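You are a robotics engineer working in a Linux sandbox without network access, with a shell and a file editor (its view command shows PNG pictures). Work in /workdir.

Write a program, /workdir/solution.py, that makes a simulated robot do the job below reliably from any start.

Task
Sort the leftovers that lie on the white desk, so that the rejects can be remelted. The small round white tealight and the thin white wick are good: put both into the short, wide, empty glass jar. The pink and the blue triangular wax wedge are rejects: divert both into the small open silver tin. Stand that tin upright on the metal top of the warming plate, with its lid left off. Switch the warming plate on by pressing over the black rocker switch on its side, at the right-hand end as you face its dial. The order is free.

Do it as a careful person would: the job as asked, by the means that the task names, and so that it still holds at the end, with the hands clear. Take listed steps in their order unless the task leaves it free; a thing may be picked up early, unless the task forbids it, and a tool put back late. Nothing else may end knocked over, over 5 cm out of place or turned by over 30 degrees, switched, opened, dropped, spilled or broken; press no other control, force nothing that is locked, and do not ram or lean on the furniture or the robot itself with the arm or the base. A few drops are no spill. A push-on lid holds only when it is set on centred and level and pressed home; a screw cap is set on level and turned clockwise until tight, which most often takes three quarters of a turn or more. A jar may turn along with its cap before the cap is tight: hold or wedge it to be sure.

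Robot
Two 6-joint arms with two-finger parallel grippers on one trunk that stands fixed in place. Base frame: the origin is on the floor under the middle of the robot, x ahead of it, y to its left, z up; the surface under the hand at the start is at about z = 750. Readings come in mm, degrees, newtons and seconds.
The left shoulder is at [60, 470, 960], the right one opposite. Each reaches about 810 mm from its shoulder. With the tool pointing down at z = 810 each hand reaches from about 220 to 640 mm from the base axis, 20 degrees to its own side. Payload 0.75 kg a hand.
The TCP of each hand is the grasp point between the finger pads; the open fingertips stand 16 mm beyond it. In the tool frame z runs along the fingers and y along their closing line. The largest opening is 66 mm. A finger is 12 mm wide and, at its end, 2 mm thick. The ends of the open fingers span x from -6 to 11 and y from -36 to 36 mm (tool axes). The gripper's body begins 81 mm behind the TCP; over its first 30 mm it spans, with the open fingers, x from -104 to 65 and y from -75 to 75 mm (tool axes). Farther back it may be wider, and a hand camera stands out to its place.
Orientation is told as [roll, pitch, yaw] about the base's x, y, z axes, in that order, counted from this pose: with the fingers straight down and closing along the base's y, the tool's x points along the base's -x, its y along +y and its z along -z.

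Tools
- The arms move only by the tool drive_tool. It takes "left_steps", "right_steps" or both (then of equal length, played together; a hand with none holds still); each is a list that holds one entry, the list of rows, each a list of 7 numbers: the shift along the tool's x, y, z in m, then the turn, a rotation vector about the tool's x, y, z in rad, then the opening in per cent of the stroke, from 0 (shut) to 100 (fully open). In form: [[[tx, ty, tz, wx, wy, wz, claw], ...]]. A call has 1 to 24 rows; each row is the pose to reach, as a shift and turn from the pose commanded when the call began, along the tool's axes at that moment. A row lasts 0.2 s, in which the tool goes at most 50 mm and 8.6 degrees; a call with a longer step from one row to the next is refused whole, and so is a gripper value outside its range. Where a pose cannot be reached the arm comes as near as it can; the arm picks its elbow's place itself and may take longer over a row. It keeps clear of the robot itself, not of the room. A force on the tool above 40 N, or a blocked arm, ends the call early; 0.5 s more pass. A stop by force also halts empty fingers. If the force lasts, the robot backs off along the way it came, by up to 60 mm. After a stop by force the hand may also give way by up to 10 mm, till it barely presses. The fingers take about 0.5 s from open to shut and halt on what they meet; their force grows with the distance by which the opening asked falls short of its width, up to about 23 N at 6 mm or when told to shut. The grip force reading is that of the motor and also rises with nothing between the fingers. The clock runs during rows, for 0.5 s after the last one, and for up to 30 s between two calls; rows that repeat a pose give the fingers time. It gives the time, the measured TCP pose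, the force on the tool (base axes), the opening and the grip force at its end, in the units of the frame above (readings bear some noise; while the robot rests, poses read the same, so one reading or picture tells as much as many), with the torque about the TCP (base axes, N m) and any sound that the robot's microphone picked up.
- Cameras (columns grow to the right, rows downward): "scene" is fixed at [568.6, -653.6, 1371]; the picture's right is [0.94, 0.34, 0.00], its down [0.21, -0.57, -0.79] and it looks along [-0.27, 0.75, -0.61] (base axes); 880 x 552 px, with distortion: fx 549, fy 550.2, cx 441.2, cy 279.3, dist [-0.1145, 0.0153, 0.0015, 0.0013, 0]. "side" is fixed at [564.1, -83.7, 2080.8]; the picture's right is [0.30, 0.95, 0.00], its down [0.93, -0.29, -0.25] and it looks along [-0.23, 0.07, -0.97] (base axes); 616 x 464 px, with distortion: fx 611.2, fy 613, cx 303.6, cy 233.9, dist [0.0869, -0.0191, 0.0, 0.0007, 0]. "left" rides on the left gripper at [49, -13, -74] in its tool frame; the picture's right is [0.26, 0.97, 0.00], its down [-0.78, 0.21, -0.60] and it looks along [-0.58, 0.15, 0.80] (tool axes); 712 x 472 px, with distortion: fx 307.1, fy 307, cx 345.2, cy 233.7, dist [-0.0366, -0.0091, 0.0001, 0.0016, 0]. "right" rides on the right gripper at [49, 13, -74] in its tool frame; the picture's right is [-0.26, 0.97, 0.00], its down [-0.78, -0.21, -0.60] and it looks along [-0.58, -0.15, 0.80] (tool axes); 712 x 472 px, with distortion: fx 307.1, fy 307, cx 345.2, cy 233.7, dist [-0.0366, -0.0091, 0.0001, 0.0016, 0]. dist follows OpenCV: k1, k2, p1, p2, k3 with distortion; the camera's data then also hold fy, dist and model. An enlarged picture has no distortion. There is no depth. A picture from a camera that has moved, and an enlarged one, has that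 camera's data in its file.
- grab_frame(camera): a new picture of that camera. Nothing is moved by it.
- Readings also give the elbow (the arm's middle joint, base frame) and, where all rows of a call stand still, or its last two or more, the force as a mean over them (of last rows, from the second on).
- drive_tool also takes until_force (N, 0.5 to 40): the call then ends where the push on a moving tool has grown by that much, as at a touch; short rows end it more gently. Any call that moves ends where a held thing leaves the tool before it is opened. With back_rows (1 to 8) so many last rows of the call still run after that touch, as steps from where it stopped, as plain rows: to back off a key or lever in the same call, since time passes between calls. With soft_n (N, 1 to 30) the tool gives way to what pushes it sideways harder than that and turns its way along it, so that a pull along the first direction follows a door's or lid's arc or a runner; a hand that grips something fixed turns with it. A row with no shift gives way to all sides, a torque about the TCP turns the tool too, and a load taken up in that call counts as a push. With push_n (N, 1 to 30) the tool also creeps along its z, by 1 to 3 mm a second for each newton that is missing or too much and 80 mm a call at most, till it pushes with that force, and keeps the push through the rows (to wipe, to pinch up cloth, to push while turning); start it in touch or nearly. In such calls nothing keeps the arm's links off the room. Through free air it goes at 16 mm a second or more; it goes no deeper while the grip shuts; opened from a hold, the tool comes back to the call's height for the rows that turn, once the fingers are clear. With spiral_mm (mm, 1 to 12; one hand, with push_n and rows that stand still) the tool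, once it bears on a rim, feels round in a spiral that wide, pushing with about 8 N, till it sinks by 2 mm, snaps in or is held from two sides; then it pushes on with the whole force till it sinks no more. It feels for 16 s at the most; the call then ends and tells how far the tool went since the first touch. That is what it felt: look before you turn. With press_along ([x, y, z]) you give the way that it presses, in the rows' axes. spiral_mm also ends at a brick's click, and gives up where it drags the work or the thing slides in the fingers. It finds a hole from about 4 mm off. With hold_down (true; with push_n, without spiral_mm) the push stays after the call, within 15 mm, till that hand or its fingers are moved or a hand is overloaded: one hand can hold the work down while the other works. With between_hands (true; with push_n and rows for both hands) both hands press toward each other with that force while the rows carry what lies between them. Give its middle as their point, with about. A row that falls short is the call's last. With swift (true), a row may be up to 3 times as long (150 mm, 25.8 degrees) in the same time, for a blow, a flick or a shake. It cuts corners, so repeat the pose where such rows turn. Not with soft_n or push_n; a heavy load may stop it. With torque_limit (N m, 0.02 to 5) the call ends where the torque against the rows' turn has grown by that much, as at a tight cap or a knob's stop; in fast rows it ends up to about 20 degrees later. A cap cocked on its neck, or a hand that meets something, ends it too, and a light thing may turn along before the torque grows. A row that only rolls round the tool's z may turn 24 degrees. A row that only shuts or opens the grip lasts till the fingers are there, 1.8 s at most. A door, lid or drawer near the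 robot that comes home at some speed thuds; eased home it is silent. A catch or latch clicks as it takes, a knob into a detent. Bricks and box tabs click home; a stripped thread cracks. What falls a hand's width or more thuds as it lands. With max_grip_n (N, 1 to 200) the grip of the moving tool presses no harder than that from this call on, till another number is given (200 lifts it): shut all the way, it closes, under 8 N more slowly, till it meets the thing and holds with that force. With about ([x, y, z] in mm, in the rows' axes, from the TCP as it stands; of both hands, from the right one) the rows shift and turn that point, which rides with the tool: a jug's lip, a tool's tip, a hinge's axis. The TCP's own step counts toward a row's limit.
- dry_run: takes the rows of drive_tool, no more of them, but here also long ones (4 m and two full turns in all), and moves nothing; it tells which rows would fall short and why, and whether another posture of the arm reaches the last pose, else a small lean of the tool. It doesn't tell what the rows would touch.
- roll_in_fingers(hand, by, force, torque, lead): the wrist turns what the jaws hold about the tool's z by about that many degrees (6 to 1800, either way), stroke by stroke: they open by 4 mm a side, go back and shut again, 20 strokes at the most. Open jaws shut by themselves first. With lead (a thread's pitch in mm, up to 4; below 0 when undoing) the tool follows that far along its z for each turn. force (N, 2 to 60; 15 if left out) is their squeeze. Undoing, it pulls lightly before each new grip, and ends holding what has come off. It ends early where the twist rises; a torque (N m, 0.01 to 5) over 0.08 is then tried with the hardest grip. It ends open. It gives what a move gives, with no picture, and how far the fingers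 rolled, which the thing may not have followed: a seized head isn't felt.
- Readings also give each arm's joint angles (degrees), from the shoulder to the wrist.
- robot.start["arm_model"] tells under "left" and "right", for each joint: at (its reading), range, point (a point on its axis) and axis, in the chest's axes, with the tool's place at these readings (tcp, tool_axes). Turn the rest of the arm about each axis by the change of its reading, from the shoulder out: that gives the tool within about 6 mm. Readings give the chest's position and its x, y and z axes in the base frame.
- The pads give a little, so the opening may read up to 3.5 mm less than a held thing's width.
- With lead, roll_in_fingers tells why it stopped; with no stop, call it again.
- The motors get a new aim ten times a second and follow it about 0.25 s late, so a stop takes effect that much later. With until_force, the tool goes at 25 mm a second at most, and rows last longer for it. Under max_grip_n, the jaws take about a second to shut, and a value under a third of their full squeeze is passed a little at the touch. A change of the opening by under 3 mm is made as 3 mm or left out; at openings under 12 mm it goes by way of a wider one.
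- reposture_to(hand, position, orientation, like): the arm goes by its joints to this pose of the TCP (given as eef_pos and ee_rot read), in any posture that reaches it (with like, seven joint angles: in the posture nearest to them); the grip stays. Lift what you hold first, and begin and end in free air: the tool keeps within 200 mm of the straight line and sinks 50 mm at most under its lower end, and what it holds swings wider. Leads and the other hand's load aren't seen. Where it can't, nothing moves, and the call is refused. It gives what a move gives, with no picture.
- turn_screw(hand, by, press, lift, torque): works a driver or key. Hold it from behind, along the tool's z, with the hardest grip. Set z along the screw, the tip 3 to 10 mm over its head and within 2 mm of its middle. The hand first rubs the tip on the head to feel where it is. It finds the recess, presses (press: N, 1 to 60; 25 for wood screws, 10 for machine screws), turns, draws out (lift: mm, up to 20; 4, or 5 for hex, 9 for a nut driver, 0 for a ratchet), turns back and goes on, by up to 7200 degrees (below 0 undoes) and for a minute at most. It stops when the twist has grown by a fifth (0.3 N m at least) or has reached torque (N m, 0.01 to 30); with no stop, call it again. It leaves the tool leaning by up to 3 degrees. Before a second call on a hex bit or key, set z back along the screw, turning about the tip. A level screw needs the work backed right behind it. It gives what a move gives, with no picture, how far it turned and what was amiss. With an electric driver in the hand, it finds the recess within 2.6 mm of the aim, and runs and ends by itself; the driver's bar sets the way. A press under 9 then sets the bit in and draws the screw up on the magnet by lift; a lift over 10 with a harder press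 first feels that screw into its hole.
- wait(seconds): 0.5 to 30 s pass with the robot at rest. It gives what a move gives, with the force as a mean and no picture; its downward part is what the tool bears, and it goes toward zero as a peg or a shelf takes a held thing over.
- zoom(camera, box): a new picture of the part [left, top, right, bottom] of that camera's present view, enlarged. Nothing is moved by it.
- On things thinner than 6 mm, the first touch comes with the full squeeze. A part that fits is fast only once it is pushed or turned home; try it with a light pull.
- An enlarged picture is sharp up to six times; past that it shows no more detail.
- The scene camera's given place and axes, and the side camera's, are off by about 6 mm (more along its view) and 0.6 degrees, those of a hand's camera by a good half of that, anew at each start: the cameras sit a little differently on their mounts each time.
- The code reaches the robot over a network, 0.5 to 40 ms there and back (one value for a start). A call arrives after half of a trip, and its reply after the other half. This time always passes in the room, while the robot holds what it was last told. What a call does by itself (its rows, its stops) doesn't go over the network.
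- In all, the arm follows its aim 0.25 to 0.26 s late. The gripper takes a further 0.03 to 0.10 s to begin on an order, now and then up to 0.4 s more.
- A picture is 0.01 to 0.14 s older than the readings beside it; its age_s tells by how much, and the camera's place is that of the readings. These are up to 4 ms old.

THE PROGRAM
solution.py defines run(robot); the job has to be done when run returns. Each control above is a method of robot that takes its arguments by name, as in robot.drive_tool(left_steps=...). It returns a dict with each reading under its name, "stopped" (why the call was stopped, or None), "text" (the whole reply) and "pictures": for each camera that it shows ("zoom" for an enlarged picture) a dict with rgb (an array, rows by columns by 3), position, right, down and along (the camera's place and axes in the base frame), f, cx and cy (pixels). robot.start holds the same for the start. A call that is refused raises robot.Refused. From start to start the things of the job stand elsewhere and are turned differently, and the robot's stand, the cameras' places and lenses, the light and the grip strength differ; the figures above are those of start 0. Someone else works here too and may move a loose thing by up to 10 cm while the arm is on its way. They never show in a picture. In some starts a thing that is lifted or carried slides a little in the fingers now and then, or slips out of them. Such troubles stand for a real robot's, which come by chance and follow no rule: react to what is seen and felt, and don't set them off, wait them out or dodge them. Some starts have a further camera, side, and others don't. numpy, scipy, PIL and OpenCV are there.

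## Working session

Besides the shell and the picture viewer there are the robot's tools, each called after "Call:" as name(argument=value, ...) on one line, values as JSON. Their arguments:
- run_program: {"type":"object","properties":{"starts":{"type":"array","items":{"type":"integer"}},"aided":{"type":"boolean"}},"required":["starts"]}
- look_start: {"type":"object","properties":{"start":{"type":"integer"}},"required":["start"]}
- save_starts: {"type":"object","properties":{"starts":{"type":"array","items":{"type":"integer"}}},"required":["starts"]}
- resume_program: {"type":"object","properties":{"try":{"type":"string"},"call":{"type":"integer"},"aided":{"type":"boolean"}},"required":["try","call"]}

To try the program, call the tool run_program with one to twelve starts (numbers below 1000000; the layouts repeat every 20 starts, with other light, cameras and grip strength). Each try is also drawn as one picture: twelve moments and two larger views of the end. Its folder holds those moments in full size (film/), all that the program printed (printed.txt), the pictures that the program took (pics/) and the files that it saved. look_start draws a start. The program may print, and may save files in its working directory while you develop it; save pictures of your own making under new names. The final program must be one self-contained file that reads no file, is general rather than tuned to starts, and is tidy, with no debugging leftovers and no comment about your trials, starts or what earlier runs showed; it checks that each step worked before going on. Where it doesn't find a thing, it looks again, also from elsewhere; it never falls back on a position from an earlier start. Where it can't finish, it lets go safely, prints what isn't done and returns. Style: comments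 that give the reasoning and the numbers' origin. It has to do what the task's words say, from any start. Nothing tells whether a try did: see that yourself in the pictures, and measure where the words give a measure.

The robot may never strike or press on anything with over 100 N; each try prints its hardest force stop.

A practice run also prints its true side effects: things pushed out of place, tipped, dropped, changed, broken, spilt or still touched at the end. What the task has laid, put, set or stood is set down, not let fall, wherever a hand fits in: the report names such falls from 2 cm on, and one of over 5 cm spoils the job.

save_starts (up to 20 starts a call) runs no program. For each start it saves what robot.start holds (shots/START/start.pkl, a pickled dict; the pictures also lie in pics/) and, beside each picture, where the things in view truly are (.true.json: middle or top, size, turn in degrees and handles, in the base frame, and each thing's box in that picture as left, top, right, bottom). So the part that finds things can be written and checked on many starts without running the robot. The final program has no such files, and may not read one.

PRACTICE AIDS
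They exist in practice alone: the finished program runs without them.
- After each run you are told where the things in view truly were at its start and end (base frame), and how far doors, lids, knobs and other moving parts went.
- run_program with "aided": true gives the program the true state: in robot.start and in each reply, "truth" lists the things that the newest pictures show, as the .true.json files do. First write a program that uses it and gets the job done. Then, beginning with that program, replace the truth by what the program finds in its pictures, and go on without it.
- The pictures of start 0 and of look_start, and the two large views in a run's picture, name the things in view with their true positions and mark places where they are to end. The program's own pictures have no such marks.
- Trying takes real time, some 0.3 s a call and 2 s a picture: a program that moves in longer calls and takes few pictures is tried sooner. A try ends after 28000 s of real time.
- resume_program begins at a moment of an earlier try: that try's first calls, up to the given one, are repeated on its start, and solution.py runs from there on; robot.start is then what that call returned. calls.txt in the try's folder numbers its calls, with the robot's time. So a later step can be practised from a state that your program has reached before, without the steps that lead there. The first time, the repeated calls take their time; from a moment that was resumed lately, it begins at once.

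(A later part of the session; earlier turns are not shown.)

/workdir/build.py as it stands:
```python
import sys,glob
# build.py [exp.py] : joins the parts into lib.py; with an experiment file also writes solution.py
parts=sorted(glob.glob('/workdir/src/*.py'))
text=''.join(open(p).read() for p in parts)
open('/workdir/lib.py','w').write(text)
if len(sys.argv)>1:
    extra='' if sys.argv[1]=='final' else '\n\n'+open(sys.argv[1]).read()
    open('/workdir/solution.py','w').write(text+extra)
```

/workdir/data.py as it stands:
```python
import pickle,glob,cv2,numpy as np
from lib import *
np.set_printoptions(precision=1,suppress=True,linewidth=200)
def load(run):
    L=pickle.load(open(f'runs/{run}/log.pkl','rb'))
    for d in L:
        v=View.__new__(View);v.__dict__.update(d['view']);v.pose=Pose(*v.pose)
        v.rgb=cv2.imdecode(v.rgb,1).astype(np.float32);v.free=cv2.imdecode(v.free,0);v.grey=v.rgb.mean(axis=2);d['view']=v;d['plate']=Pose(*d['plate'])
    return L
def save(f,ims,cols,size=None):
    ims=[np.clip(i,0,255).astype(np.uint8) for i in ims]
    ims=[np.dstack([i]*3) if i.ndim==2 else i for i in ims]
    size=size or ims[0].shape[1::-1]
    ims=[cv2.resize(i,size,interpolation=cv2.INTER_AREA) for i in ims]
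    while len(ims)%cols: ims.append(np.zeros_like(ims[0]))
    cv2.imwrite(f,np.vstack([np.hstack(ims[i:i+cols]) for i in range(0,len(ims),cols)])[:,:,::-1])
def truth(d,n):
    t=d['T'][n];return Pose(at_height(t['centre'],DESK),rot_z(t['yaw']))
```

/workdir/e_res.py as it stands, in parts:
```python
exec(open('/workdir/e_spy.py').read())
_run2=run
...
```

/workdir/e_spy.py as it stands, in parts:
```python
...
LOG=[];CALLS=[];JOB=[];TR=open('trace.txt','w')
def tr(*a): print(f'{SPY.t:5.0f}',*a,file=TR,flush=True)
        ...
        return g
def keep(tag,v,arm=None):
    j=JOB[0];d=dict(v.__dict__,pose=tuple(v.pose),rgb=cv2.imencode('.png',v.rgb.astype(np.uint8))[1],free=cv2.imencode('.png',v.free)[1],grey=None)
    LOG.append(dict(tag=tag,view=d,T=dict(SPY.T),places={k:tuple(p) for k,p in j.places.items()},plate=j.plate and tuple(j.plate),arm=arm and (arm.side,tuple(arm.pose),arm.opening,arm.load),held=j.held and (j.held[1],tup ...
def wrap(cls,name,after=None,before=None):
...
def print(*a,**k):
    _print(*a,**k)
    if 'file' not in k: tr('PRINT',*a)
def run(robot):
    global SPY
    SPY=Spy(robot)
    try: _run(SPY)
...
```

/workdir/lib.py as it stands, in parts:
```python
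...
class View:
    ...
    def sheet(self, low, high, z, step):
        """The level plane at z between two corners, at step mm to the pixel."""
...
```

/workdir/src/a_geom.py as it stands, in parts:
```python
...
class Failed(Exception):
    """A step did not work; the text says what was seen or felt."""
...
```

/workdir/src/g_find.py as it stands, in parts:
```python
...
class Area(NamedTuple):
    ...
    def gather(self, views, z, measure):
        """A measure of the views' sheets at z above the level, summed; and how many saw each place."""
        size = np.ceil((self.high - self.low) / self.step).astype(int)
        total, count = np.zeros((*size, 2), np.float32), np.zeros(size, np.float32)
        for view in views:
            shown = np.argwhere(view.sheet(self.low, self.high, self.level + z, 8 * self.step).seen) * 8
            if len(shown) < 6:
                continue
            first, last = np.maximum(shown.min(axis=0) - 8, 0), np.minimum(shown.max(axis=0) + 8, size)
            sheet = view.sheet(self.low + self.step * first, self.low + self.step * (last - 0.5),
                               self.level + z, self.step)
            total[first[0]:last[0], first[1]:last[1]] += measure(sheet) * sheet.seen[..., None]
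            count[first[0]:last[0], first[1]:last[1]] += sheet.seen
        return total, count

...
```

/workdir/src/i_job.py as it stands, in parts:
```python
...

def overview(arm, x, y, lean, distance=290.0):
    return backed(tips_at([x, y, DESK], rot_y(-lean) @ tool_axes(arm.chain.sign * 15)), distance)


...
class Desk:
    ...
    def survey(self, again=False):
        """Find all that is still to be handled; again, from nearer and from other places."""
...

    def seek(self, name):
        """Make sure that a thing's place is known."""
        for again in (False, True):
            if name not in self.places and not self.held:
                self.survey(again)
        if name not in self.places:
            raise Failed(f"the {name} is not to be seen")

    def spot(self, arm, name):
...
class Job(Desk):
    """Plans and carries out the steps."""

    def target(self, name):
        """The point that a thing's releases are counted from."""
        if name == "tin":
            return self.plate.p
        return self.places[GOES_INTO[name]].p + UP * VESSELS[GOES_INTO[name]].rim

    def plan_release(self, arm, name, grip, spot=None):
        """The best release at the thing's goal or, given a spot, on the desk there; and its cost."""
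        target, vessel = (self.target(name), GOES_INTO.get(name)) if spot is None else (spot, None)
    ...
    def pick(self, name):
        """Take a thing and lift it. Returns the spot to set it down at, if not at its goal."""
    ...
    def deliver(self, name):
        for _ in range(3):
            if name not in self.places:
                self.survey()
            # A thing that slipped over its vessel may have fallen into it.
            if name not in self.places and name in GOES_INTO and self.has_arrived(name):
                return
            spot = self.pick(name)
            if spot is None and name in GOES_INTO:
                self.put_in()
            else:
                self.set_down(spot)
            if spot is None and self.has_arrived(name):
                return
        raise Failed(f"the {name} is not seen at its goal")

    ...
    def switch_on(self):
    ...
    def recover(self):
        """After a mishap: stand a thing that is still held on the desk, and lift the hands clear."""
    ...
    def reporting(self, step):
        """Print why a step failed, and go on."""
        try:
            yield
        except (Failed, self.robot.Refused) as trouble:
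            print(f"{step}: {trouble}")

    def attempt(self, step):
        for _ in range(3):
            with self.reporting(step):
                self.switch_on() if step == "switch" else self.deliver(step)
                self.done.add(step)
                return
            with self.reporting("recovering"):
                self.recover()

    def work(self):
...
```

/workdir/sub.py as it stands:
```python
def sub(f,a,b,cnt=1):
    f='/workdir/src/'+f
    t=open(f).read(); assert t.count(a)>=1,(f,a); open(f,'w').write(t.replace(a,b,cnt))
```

Call:
run_program(starts=[61,62,65,66], aided=true)

```text
start 61: the program ran to its end; ended at 585 s after 406 calls; force stops 0; side effects: none; picture: runs/026_start61/film.png
truly, at the start (base frame, mm): tealight middle [570.0, -72.0, 758.0], turned 163.0 degrees; empty candle jar middle [277.0, -270.0, 794.0], turned -78.0 degrees; waxed wick middle [253.0, -117.0, 758.0], turned -4.0 degrees; wax wedge middle [264.0, -2.0, 753.0], turned -171.0 degrees; candle tin middle [332.0, 112.0, 775.0], turned 127.0 degrees; wax wedge middle [294.0, 203.0, 753.0], turned -79.0 degrees; warming plate top [537.0, 159.0, 862.0], turned -82.0 degrees; warming plate switch middle [568.0, 6.0, 806.0], turned to -0.0 degrees (shut 0.0, open 24.0); warming plate dial middle [452.0, 125.0, 795.0], turned to 0.0 degrees (shut 0.0, open 210.0); warming plate middle [541.0, 151.0, 806.0], turned -82.0 degrees; candle tin lid middle [550.0, -320.0, 755.0], turned -90.0 degrees; waxy wick holder middle [680.0, -150.0, 754.0], turned -90.0 degrees; front box flap middle [771.0, -19.0, 974.0], turned to 181.1 degrees (shut 0.0, open 200.0); heat gun middle [500.0, 452.0, 774.0], turned -103.0 degrees
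truly, at the end (base frame, mm): tealight middle [278.0, -268.0, 765.0], turned -180.0 degrees; empty candle jar middle [277.0, -270.0, 794.0], turned -77.0 degrees; waxed wick middle [267.0, -280.0, 820.0], turned -132.0 degrees; wax wedge middle [537.0, 156.0, 869.0], turned -97.0 degrees; candle tin middle [534.0, 158.0, 887.0], turned 91.0 degrees; wax wedge middle [537.0, 158.0, 875.0], turned -98.0 degrees; warming plate top [537.0, 159.0, 862.0], turned -82.0 degrees; warming plate switch middle [568.0, 6.0, 806.0], turned to 24.0 degrees (shut 0.0, open 24.0); heat gun switch middle [508.0, 491.0, 803.0], turned to -0.0 degrees (shut 0.0, open 24.0); heat gun middle [500.0, 452.0, 774.0], turned -103.0 degrees; heat gun cord middle [548.0, 701.0, 947.0]; candle tin lid middle [550.0, -320.0, 755.0], turned -90.0 degrees; wax wedge middle [261.0, 720.0, 753.0], turned 50.0 degrees; wax wedge middle [214.0, 726.0, 753.0], turned -75.0 degrees; wax wedge middle [303.0, 755.0, 753.0], turned -80.0 degrees; wax wedge middle [243.0, 760.0, 753.0], turned 110.0 degrees
truly, parts that move: warming plate switch turns from 0 (shut) to 24 (open) degrees: -0 at the start, -0 to 24 on the way, 24 at the end; warming plate dial turns from 0 (shut) to 210 (open) degrees: 0 at the start, 0 to 0 on the way, 0 at the end; front box flap turns from 0 (shut) to 200 (open) degrees: 181.1 at the start, 181.1 to 181.1 on the way, 181.1 at the end; heat gun switch turns from 0 (shut) to 24 (open) degrees: -0 at the start, -0 to -0 on the way, -0 at the end; tare key slides from 0 (shut) to 2 (open) mm: -0 at the start, -0 to -0 on the way, -0 at the end; left box flap turns from 0 (shut) to 200 (open) degrees: 158.1 at the start, 158.1 to 158.1 on the way, 158.1 at the end
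tealight: dropped
wick: dropped
pink wedge: dropped
blue wedge: dropped
tin: dropped
All done.

start 62: the program ran to its end; ended at 2245 s after 1674 calls; force stops 0; side effects: none; picture: runs/026_start62/film.png
truly, at the start (base frame, mm): tealight middle [476.0, -278.0, 758.0], turned 103.0 degrees; empty candle jar middle [354.0, -305.0, 794.0], turned 157.0 degrees; waxed wick middle [222.0, -224.0, 758.0], turned -91.0 degrees; wax wedge middle [282.0, 77.0, 753.0], turned -171.0 degrees; candle tin middle [213.0, 27.0, 775.0], turned 167.0 degrees; wax wedge middle [322.0, 157.0, 753.0], turned -133.0 degrees; warming plate top [487.0, 109.0, 862.0], turned -82.0 degrees; warming plate switch middle [518.0, -44.0, 806.0], turned to -0.0 degrees (shut 0.0, open 24.0); warming plate dial middle [402.0, 75.0, 795.0], turned to 0.0 degrees (shut 0.0, open 210.0); warming plate middle [491.0, 101.0, 806.0], turned -82.0 degrees; candle tin lid middle [500.0, -370.0, 755.0], turned -90.0 degrees; heat gun middle [450.0, 402.0, 774.0], turned -103.0 degrees; front box flap middle [721.0, -69.0, 974.0], turned to 181.1 degrees (shut 0.0, open 200.0); heat gun switch middle [458.0, 441.0, 803.0], turned to -0.0 degrees (shut 0.0, open 24.0); tissue middle [703.0, -351.0, 755.0], its own corners [[631.0, -342.0, 750.0], [689.0, -422.0, 752.0], [775.0, -362.0, 754.0], [716.0, -279.0, 750.0]], 85% lying open
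truly, at the end (base frame, mm): tealight middle [404.0, -294.0, 769.0], turned 106.0 degrees; empty candle jar middle [354.0, -305.0, 794.0], turned 157.0 degrees; waxed wick middle [434.0, -329.0, 793.0], turned 169.0 degrees; wax wedge middle [488.0, 95.0, 869.0], turned -119.0 degrees; candle tin middle [485.0, 109.0, 887.0], turned -111.0 degrees; wax wedge middle [490.0, 117.0, 874.0], turned -44.0 degrees; warming plate top [487.0, 109.0, 862.0], turned -82.0 degrees; warming plate switch middle [518.0, -44.0, 806.0], turned to 24.0 degrees (shut 0.0, open 24.0); heat gun switch middle [458.0, 441.0, 803.0], turned to -0.0 degrees (shut 0.0, open 24.0); heat gun cord middle [498.0, 651.0, 947.0]; heat gun middle [450.0, 402.0, 774.0], turned -103.0 degrees; candle tin lid middle [500.0, -370.0, 755.0], turned -90.0 degrees; wax wedge middle [211.0, 670.0, 753.0], turned 50.0 degrees; wax wedge middle [253.0, 705.0, 753.0], turned -80.0 degrees; wax wedge middle [164.0, 676.0, 753.0], turned -75.0 degrees; wax wedge middle [193.0, 710.0, 753.0], turned 110.0 degrees
truly, parts that move: warming plate switch turns from 0 (shut) to 24 (open) degrees: -0 at the start, -0 to 24 on the way, 24 at the end; warming plate dial turns from 0 (shut) to 210 (open) degrees: 0 at the start, 0 to 0 on the way, 0 at the end; front box flap turns from 0 (shut) to 200 (open) degrees: 181.1 at the start, 181.1 to 181.1 on the way, 181.1 at the end; heat gun switch turns from 0 (shut) to 24 (open) degrees: -0 at the start, -0 to -0 on the way, -0 at the end; tare key slides from 0 (shut) to 2 (open) mm: -0 at the start, -0 to -0 on the way, -0 at the end; left box flap turns from 0 (shut) to 200 (open) degrees: 158.1 at the start, 158.1 to 158.1 on the way, 158.1 at the end
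tealight: dropped
tealight: the tealight is not to be seen
tealight: the tealight is not to be seen
pink wedge: dropped
blue wedge: dropped
tin: dropped
tealight: the tealight is not to be seen
tealight: the tealight is not to be seen
tealight: the tealight is not to be seen
wick: dropped
lifting the right hand: the right arm cannot reach [ 449. -325. 1004.]
wick: the wick is not to be seen
wick: the wick is not to be seen
tealight: the tealight is not to be seen
tealight: the tealight is not to be seen
tealight: the tealight is not to be seen
wick: the wick is not to be seen
wick: the wick is not to be seen
wick: the wick is not to be seen
Not done: tealight, wick

start 65: the program ran to its end; ended at 1207 s after 1006 calls; force stops 0; side effects: candle tin tipped; candle tin was dropped, not set down; candle tin was let fall 10 cm into its place; picture: runs/026_start65/film.png
truly, at the start (base frame, mm): tealight middle [501.0, -178.0, 758.0], turned 108.0 degrees; empty candle jar middle [288.0, -158.0, 794.0], turned -159.0 degrees; waxed wick middle [436.0, -91.0, 758.0], turned -18.0 degrees; wax wedge middle [338.0, -11.0, 753.0], turned -96.0 degrees; candle tin middle [271.0, 120.0, 775.0], turned 120.0 degrees; wax wedge middle [290.0, 223.0, 753.0], turned -167.0 degrees; warming plate top [537.0, 159.0, 862.0], turned -82.0 degrees; warming plate switch middle [568.0, 6.0, 806.0], turned to -0.0 degrees (shut 0.0, open 24.0); warming plate dial middle [452.0, 125.0, 795.0], turned to 0.0 degrees (shut 0.0, open 210.0); warming plate middle [541.0, 151.0, 806.0], turned -82.0 degrees; heat gun middle [500.0, 452.0, 774.0], turned -103.0 degrees; heat gun switch middle [508.0, 491.0, 803.0], turned to -0.0 degrees (shut 0.0, open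 24.0)
truly, at the end (base frame, mm): tealight middle [287.0, -159.0, 765.0], turned 139.0 degrees; empty candle jar middle [288.0, -158.0, 794.0], turned -159.0 degrees; waxed wick middle [285.0, -160.0, 805.0], turned -179.0 degrees; wax wedge middle [203.0, 87.0, 753.0], turned 67.0 degrees; candle tin middle [238.0, 100.0, 784.0], turned 110.0 degrees; wax wedge middle [178.0, 86.0, 761.0], turned -113.0 degrees; warming plate top [537.0, 159.0, 862.0], turned -82.0 degrees; warming plate switch middle [568.0, 6.0, 806.0], turned to 24.0 degrees (shut 0.0, open 24.0); heat gun switch middle [508.0, 491.0, 803.0], turned to -0.0 degrees (shut 0.0, open 24.0); heat gun middle [500.0, 452.0, 774.0], turned -103.0 degrees; heat gun cord middle [548.0, 701.0, 947.0]; wax wedge middle [261.0, 720.0, 753.0], turned 50.0 degrees; candle tin lid middle [550.0, -320.0, 755.0], turned -90.0 degrees; wax wedge middle [214.0, 726.0, 753.0], turned -75.0 degrees; wax wedge middle [303.0, 755.0, 753.0], turned -80.0 degrees; wax wedge middle [243.0, 760.0, 753.0], turned 110.0 degrees
truly, parts that move: warming plate switch turns from 0 (shut) to 24 (open) degrees: -0 at the start, -0 to 24 on the way, 24 at the end; warming plate dial turns from 0 (shut) to 210 (open) degrees: 0 at the start, 0 to 0 on the way, 0 at the end; heat gun switch turns from 0 (shut) to 24 (open) degrees: -0 at the start, -0 to -0 on the way, -0 at the end; front box flap turns from 0 (shut) to 200 (open) degrees: 181.1 at the start, 181.1 to 181.1 on the way, 181.1 at the end; tare key slides from 0 (shut) to 2 (open) mm: -0 at the start, -0 to -0 on the way, -0 at the end
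  return _methods._mean(a, axis=axis, dtype=dtype,
  ret = ret.dtype.type(ret / rcount)
tealight: dropped
wick: dropped
pink wedge: dropped
blue wedge: dropped
tin: dropped
tin: the tin is not to be seen
tin: the tin is not to be seen
tin: the tin is not to be seen
tin: the tin is not to be seen
tin: the tin is not to be seen
tin: the tin is not to be seen
tin: the tin is not to be seen
tin: the tin is not to be seen
Not done: tin

start 66: the program ran to its end; ended at 647 s after 429 calls; force stops 0; side effects: none; picture: runs/026_start66/film.png
truly, at the start (base frame, mm): tealight middle [457.0, -180.0, 758.0], turned -85.0 degrees; empty candle jar middle [303.0, -279.0, 794.0], turned -133.0 degrees; waxed wick middle [277.0, -127.0, 758.0], turned -13.0 degrees; wax wedge middle [354.0, -71.0, 753.0], turned 170.0 degrees; candle tin middle [264.0, -37.0, 775.0], turned 72.0 degrees; wax wedge middle [220.0, 76.0, 753.0], turned 139.0 degrees; warming plate top [537.0, 109.0, 862.0], turned -82.0 degrees; warming plate switch middle [568.0, -45.0, 806.0], turned to -0.0 degrees (shut 0.0, open 24.0); warming plate dial middle [452.0, 75.0, 795.0], turned to 0.0 degrees (shut 0.0, open 210.0); warming plate middle [541.0, 101.0, 806.0], turned -82.0 degrees; candle tin lid middle [550.0, -370.0, 755.0], turned -90.0 degrees; waxy wick holder middle [680.0, -200.0, 754.0], turned -90.0 degrees; front box flap middle [771.0, -69.0, 974.0], turned to 181.1 degrees (shut 0.0, open 200.0); heat gun middle [500.0, 402.0, 774.0], turned -103.0 degrees; heat gun switch middle [508.0, 440.0, 803.0], turned to -0.0 degrees (shut 0.0, open 24.0)
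truly, at the end (base frame, mm): tealight middle [300.0, -281.0, 765.0], turned -85.0 degrees; empty candle jar middle [303.0, -279.0, 794.0], turned -133.0 degrees; waxed wick middle [288.0, -288.0, 822.0], turned -148.0 degrees; wax wedge middle [537.0, 108.0, 869.0], turned -78.0 degrees; candle tin middle [535.0, 109.0, 887.0], turned 110.0 degrees; wax wedge middle [534.0, 114.0, 875.0], turned -8.0 degrees; warming plate top [537.0, 109.0, 862.0], turned -82.0 degrees; warming plate switch middle [568.0, -45.0, 806.0], turned to 24.0 degrees (shut 0.0, open 24.0); heat gun switch middle [508.0, 440.0, 803.0], turned to -0.0 degrees (shut 0.0, open 24.0); heat gun cord middle [548.0, 651.0, 947.0]; heat gun middle [500.0, 402.0, 774.0], turned -103.0 degrees; wax wedge middle [261.0, 670.0, 753.0], turned 50.0 degrees; candle tin lid middle [550.0, -370.0, 755.0], turned -90.0 degrees; wax wedge middle [303.0, 705.0, 753.0], turned -80.0 degrees; wax wedge middle [214.0, 676.0, 753.0], turned -75.0 degrees; wax wedge middle [243.0, 710.0, 753.0], turned 110.0 degrees
truly, parts that move: warming plate switch turns from 0 (shut) to 24 (open) degrees: -0 at the start, -0 to 24 on the way, 24 at the end; warming plate dial turns from 0 (shut) to 210 (open) degrees: 0 at the start, 0 to 0 on the way, 0 at the end; front box flap turns from 0 (shut) to 200 (open) degrees: 181.1 at the start, 181.1 to 181.1 on the way, 181.1 at the end; heat gun switch turns from 0 (shut) to 24 (open) degrees: -0 at the start, -0 to -0 on the way, -0 at the end; tare key slides from 0 (shut) to 2 (open) mm: -0 at the start, -0 to -0 on the way, -0 at the end
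tealight: dropped
wick: dropped
pink wedge: dropped
blue wedge: dropped
tin: dropped
All done.
```

```bash
cd /workdir; grep -h DROPPED runs/026_*/trace.txt | cut -c1-150; python3 - <<'E'
from data import *
ims=[]
for run,c in(('026_start62',[410,-305]),('026_start65',[225,95])):
    L=[d for d in load(run) if d['tag']=='survey'][-18:];k=0
    for d in L:
        sh=d['view'].sheet(np.array(c)-90,np.array(c)+90,772,0.6)
        if sh.seen.mean()>.75 and k<5: ims.append(sh.rgb*np.where(sh.seen,1,.6)[...,None]);k+=1
    ims+=[ims[-1]*0]*(5-k)
save('/tmp/m.png',ims,5)
E
```

```text
  109 DROPPED tealight from [526.6 -95.3 894.1] low 862 -> [528.0, -98.0, 758.0] 0 opening 0.0
  207 DROPPED wick from [ 285.9 -129.7  956.5] low 933 -> [261.0, -119.0, 757.0] 30 opening 0.0
  347 DROPPED pink wedge from [329.  110.8 883.1] low 863 -> [333.0, 112.0, 757.0] 0 opening 0.0
  429 DROPPED blue wedge from [327.5 108.6 818.8] low 801 -> [331.0, 112.0, 763.0] 0 opening 0.0
  488 DROPPED tin from [390.  137.6 940.3] low 881 -> [377.0, 118.0, 775.0] 0 opening 0.0
  109 DROPPED tealight from [ 412.8 -290.1  903.1] low 870 -> [404.0, -294.0, 769.0] 90 opening 0.0
  374 DROPPED pink wedge from [260.3  59.1 885.3] low 863 -> [261.0, 63.0, 753.0] 0 opening 0.0
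  499 DROPPED blue wedge from [247.3  48.7 883.8] low 863 -> [271.0, 64.0, 753.0] 180 opening 0.0
  612 DROPPED tin from [487.4 144.2 944.9] low 884 -> [491.0, 112.0, 887.0] 0 opening 0.0
 1131 DROPPED wick from [ 431.1 -321.5  935.7] low 857 -> [434.0, -329.0, 793.0] 53 opening 0.0
  112 DROPPED tealight from [ 504.1 -173.1  829.2] low 795 -> [494.0, -188.0, 758.0] 0 opening 0.0
  208 DROPPED wick from [460.9 -98.  797.6] low 776 -> [437.0, -89.0, 757.0] 30 opening 0.0
  352 DROPPED pink wedge from [308.9  48.7 883.3] low 863 -> [309.0, 47.0, 753.0] 0 opening 0.0
  469 DROPPED blue wedge from [273.1 137.2 886.1] low 864 -> [274.0, 141.0, 803.0] 0 opening 0.0
  530 DROPPED tin from [297.7 133.4 930.4] low 869 -> [238.0, 100.0, 784.0] 97 opening 0.0
  110 DROPPED tealight from [ 308.1 -278.6  881.8] low 849 -> [300.0, -281.0, 765.0] 0 opening 0.0
  247 DROPPED wick from [ 311.9 -272.8  930.5] low 852 -> [288.0, -288.0, 822.0] 63 opening 0.0
  325 DROPPED pink wedge from [360.6 -71.7 862.9] low 842 -> [354.0, -75.0, 753.0] 0 opening 0.0
  446 DROPPED blue wedge from [256.5  -3.3 887.1] low 854 -> [241.0, 51.0, 753.0] 180 opening 0.0
  552 DROPPED tin from [422.8  61.1 942.1] low 881 -> [393.0, 20.0, 775.0] 0 opening 0.0bash:  6122 Killed                     python3 - <<'E'
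from data import *
ims=[]
for run,c in(('026_start62',[410,-305]),('026_start65',[225,95])):
    L=[d for d in load(run) if d['tag']=='survey'][-18:];k=0
    for d in L:
        sh=d['view'].sheet(np.array(c)-90,np.array(c)+90,772,0.6)
        if sh.seen.mean()>.75 and k<5: ims.append(sh.rgb*np.where(sh.seen,1,.6)[...,None]);k+=1
    ims+=[ims[-1]*0]*(5-k)
save('/tmp/m.png',ims,5)
E
```

View /tmp/m.png

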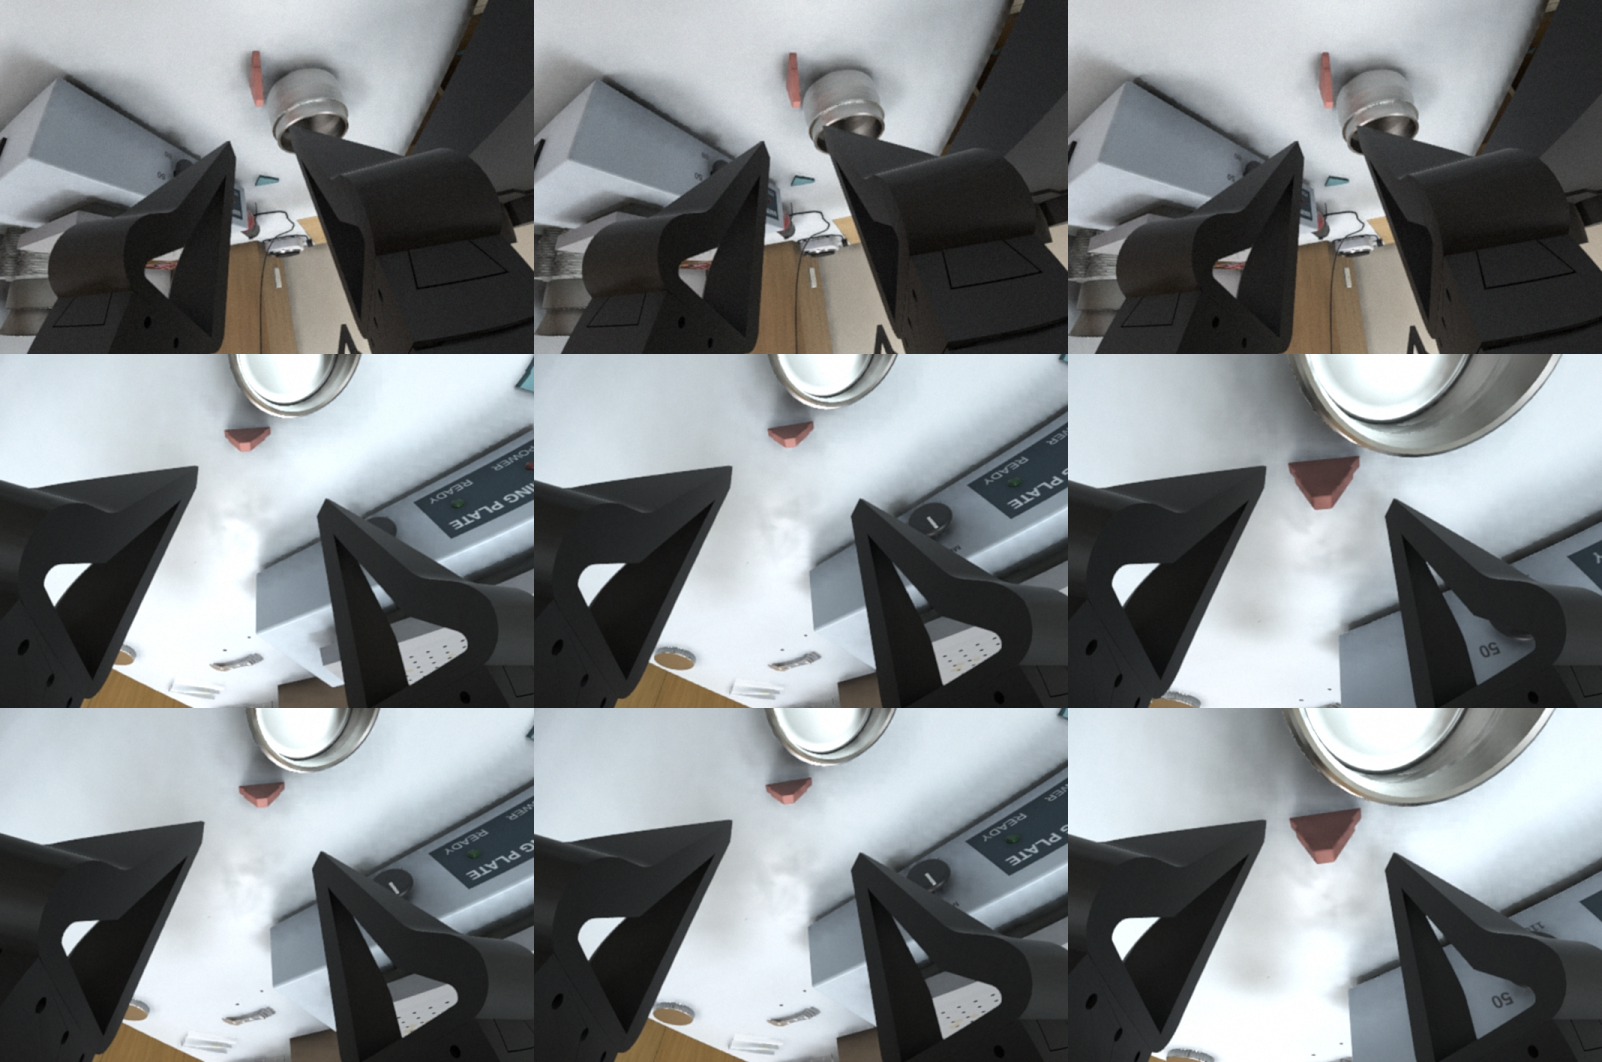

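```bash
cd /workdir && python3 - <<'E'
s=open('data.py').read()
s=s.replace("def load(run):","def load(run,sel=None):").replace("    for d in L:\n","    if sel: L=sel(L)\n    for d in L:\n",1)
open('data.py','w').write(s)
E
python3 - <<'E'
from data import *
ims=[]
for run,c in(('026_start62',[410,-305]),('026_start65',[225,95])):
    L=load(run,lambda L:[d for d in L if d['tag']=='survey'][-18:]);k=0
    for d in L:
        sh=d['view'].sheet(np.array(c)-90,np.array(c)+90,772,0.6)
        if sh.seen.mean()>.75 and k<5: ims.append(sh.rgb*np.where(sh.seen,1,.6)[...,None]);k+=1
    ims+=[ims[-1]*0]*(5-k)
save('/tmp/m.png',ims,5)
E
```

```text
(no output)
```

View /tmp/m.png

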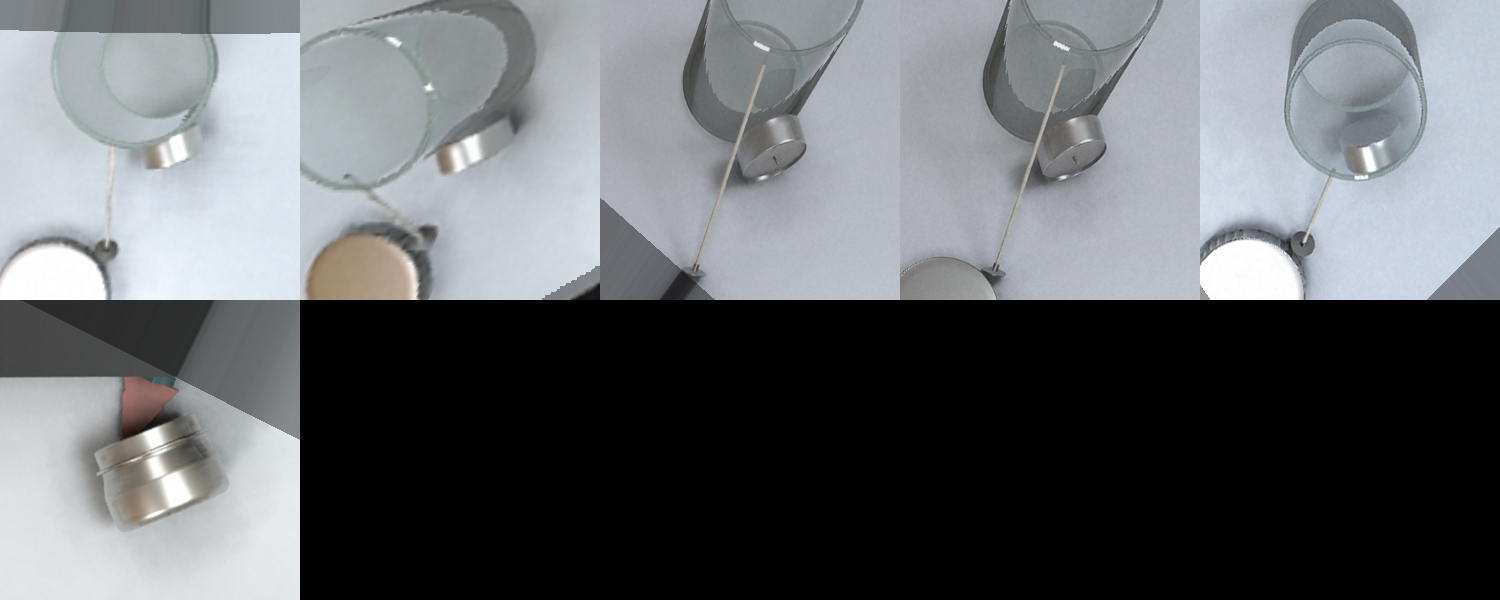

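```bash
cd /workdir && sed -n 1,26p src/a_geom.py && python3 - <<'E'
from sub import sub
sub('g_find.py','''            total[first[0]:last[0], first[1]:last[1]] += measure(sheet) * sheet.seen[..., None]
            count[first[0]:last[0], first[1]:last[1]] += sheet.seen''','''            if sheet.seen.any():
                total[first[0]:last[0], first[1]:last[1]] += measure(sheet) * sheet.seen[..., None]
                count[first[0]:last[0], first[1]:last[1]] += sheet.seen''')
sub('i_job.py','''def overview(arm, x, y, lean''','''class Lost(Failed):
    """A thing is not found, however it is looked for."""


def overview(arm, x, y, lean''')
sub('i_job.py','''    def seek(self, name):
        """Make sure that a thing's place is known."""
        for again in (False, True):
            if name not in self.places and not self.held:
                self.survey(again)
        if name not in self.places:
            raise Failed(f"the {name} is not to be seen")
''','''    def seek(self, name, surveys=(False, True)):
        """Make sure that a thing's place is known."""
        for again in surveys:
            if name not in self.places and not self.held:
                self.survey(again)
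        if name not in self.places:
            # With a thing in hand there has been no survey, so it is too early to give up.
            raise (Failed if self.held else Lost)(f"the {name} is not to be seen")
''')
sub('i_job.py','''                return
            spot = self.pick(name)''','''                return
            self.seek(name, surveys=[True])
            spot = self.pick(name)''')
sub('i_job.py','''        """Print why a step failed, and go on."""
        try:
            yield
        except (Failed, self.robot.Refused) as trouble:
            print(f"{step}: {trouble}")

    def attempt(self, step):
        for _ in range(3):
            with self.reporting(step):
                self.switch_on() if step == "switch" else self.deliver(step)
                self.done.add(step)
                return
            with self.reporting("recovering"):
                self.recover()
''','''        """Print why a step failed and go on; whatever the trouble, a hand must still let go safely."""
        try:
            yield
        except Exception as trouble:
            self.trouble = trouble
            print(f"{step}: {trouble}")

    def attempt(self, step):
        for _ in range(3):
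            with self.reporting(step):
                self.switch_on() if step == "switch" else self.deliver(step)
                self.done.add(step)
                return
            hopeless = isinstance(self.trouble, Lost)
            with self.reporting("recovering"):
                self.recover()
            if hopeless:
                return
''')
sub('i_job.py','''    """Plans and carries out the steps."""
''','''    """Plans and carries out the steps."""
    trouble = None      # what the last step that failed met with
''')
s=open('e_spy.py').read()
s=s.replace("    if 'file' not in k: tr('PRINT',*a)","    if 'file' not in k:\n        tr('PRINT',*a);e=sys.exc_info()[1]\n        if e and not isinstance(e,Failed):\n            import traceback;_print('UNEXPECTED',repr(e));tr(traceback.format_exc())")
s=s.replace("def keep(tag,v,arm=None):\n","def keep(tag,v,arm=None):\n    if len(LOG)>260: return\n")
open('e_spy.py','w').write(s)
E
python3 build.py e_spy.py; df -h . | tail -1
```

```text
"""Sort the candle leftovers, stand the tin on the warming plate and switch the plate on.

Lengths are in mm and angles in degrees, in the robot's base frame unless said otherwise.
"""
import contextlib
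import copy
import functools
import itertools
from typing import NamedTuple

import cv2
import numpy as np
from scipy import ndimage, optimize, spatial
from scipy.spatial.transform import Rotation

UP = np.array([0.0, 0.0, 1.0])
DESK = 750.0


class Failed(Exception):
    """A step did not work; the text says what was seen or felt."""


# ------------------------------------------------------------------------------------------
# Poses and the arm's kinematics
# ------------------------------------------------------------------------------------------
/dev/vda        252G  6.2G   76G   8% /
```

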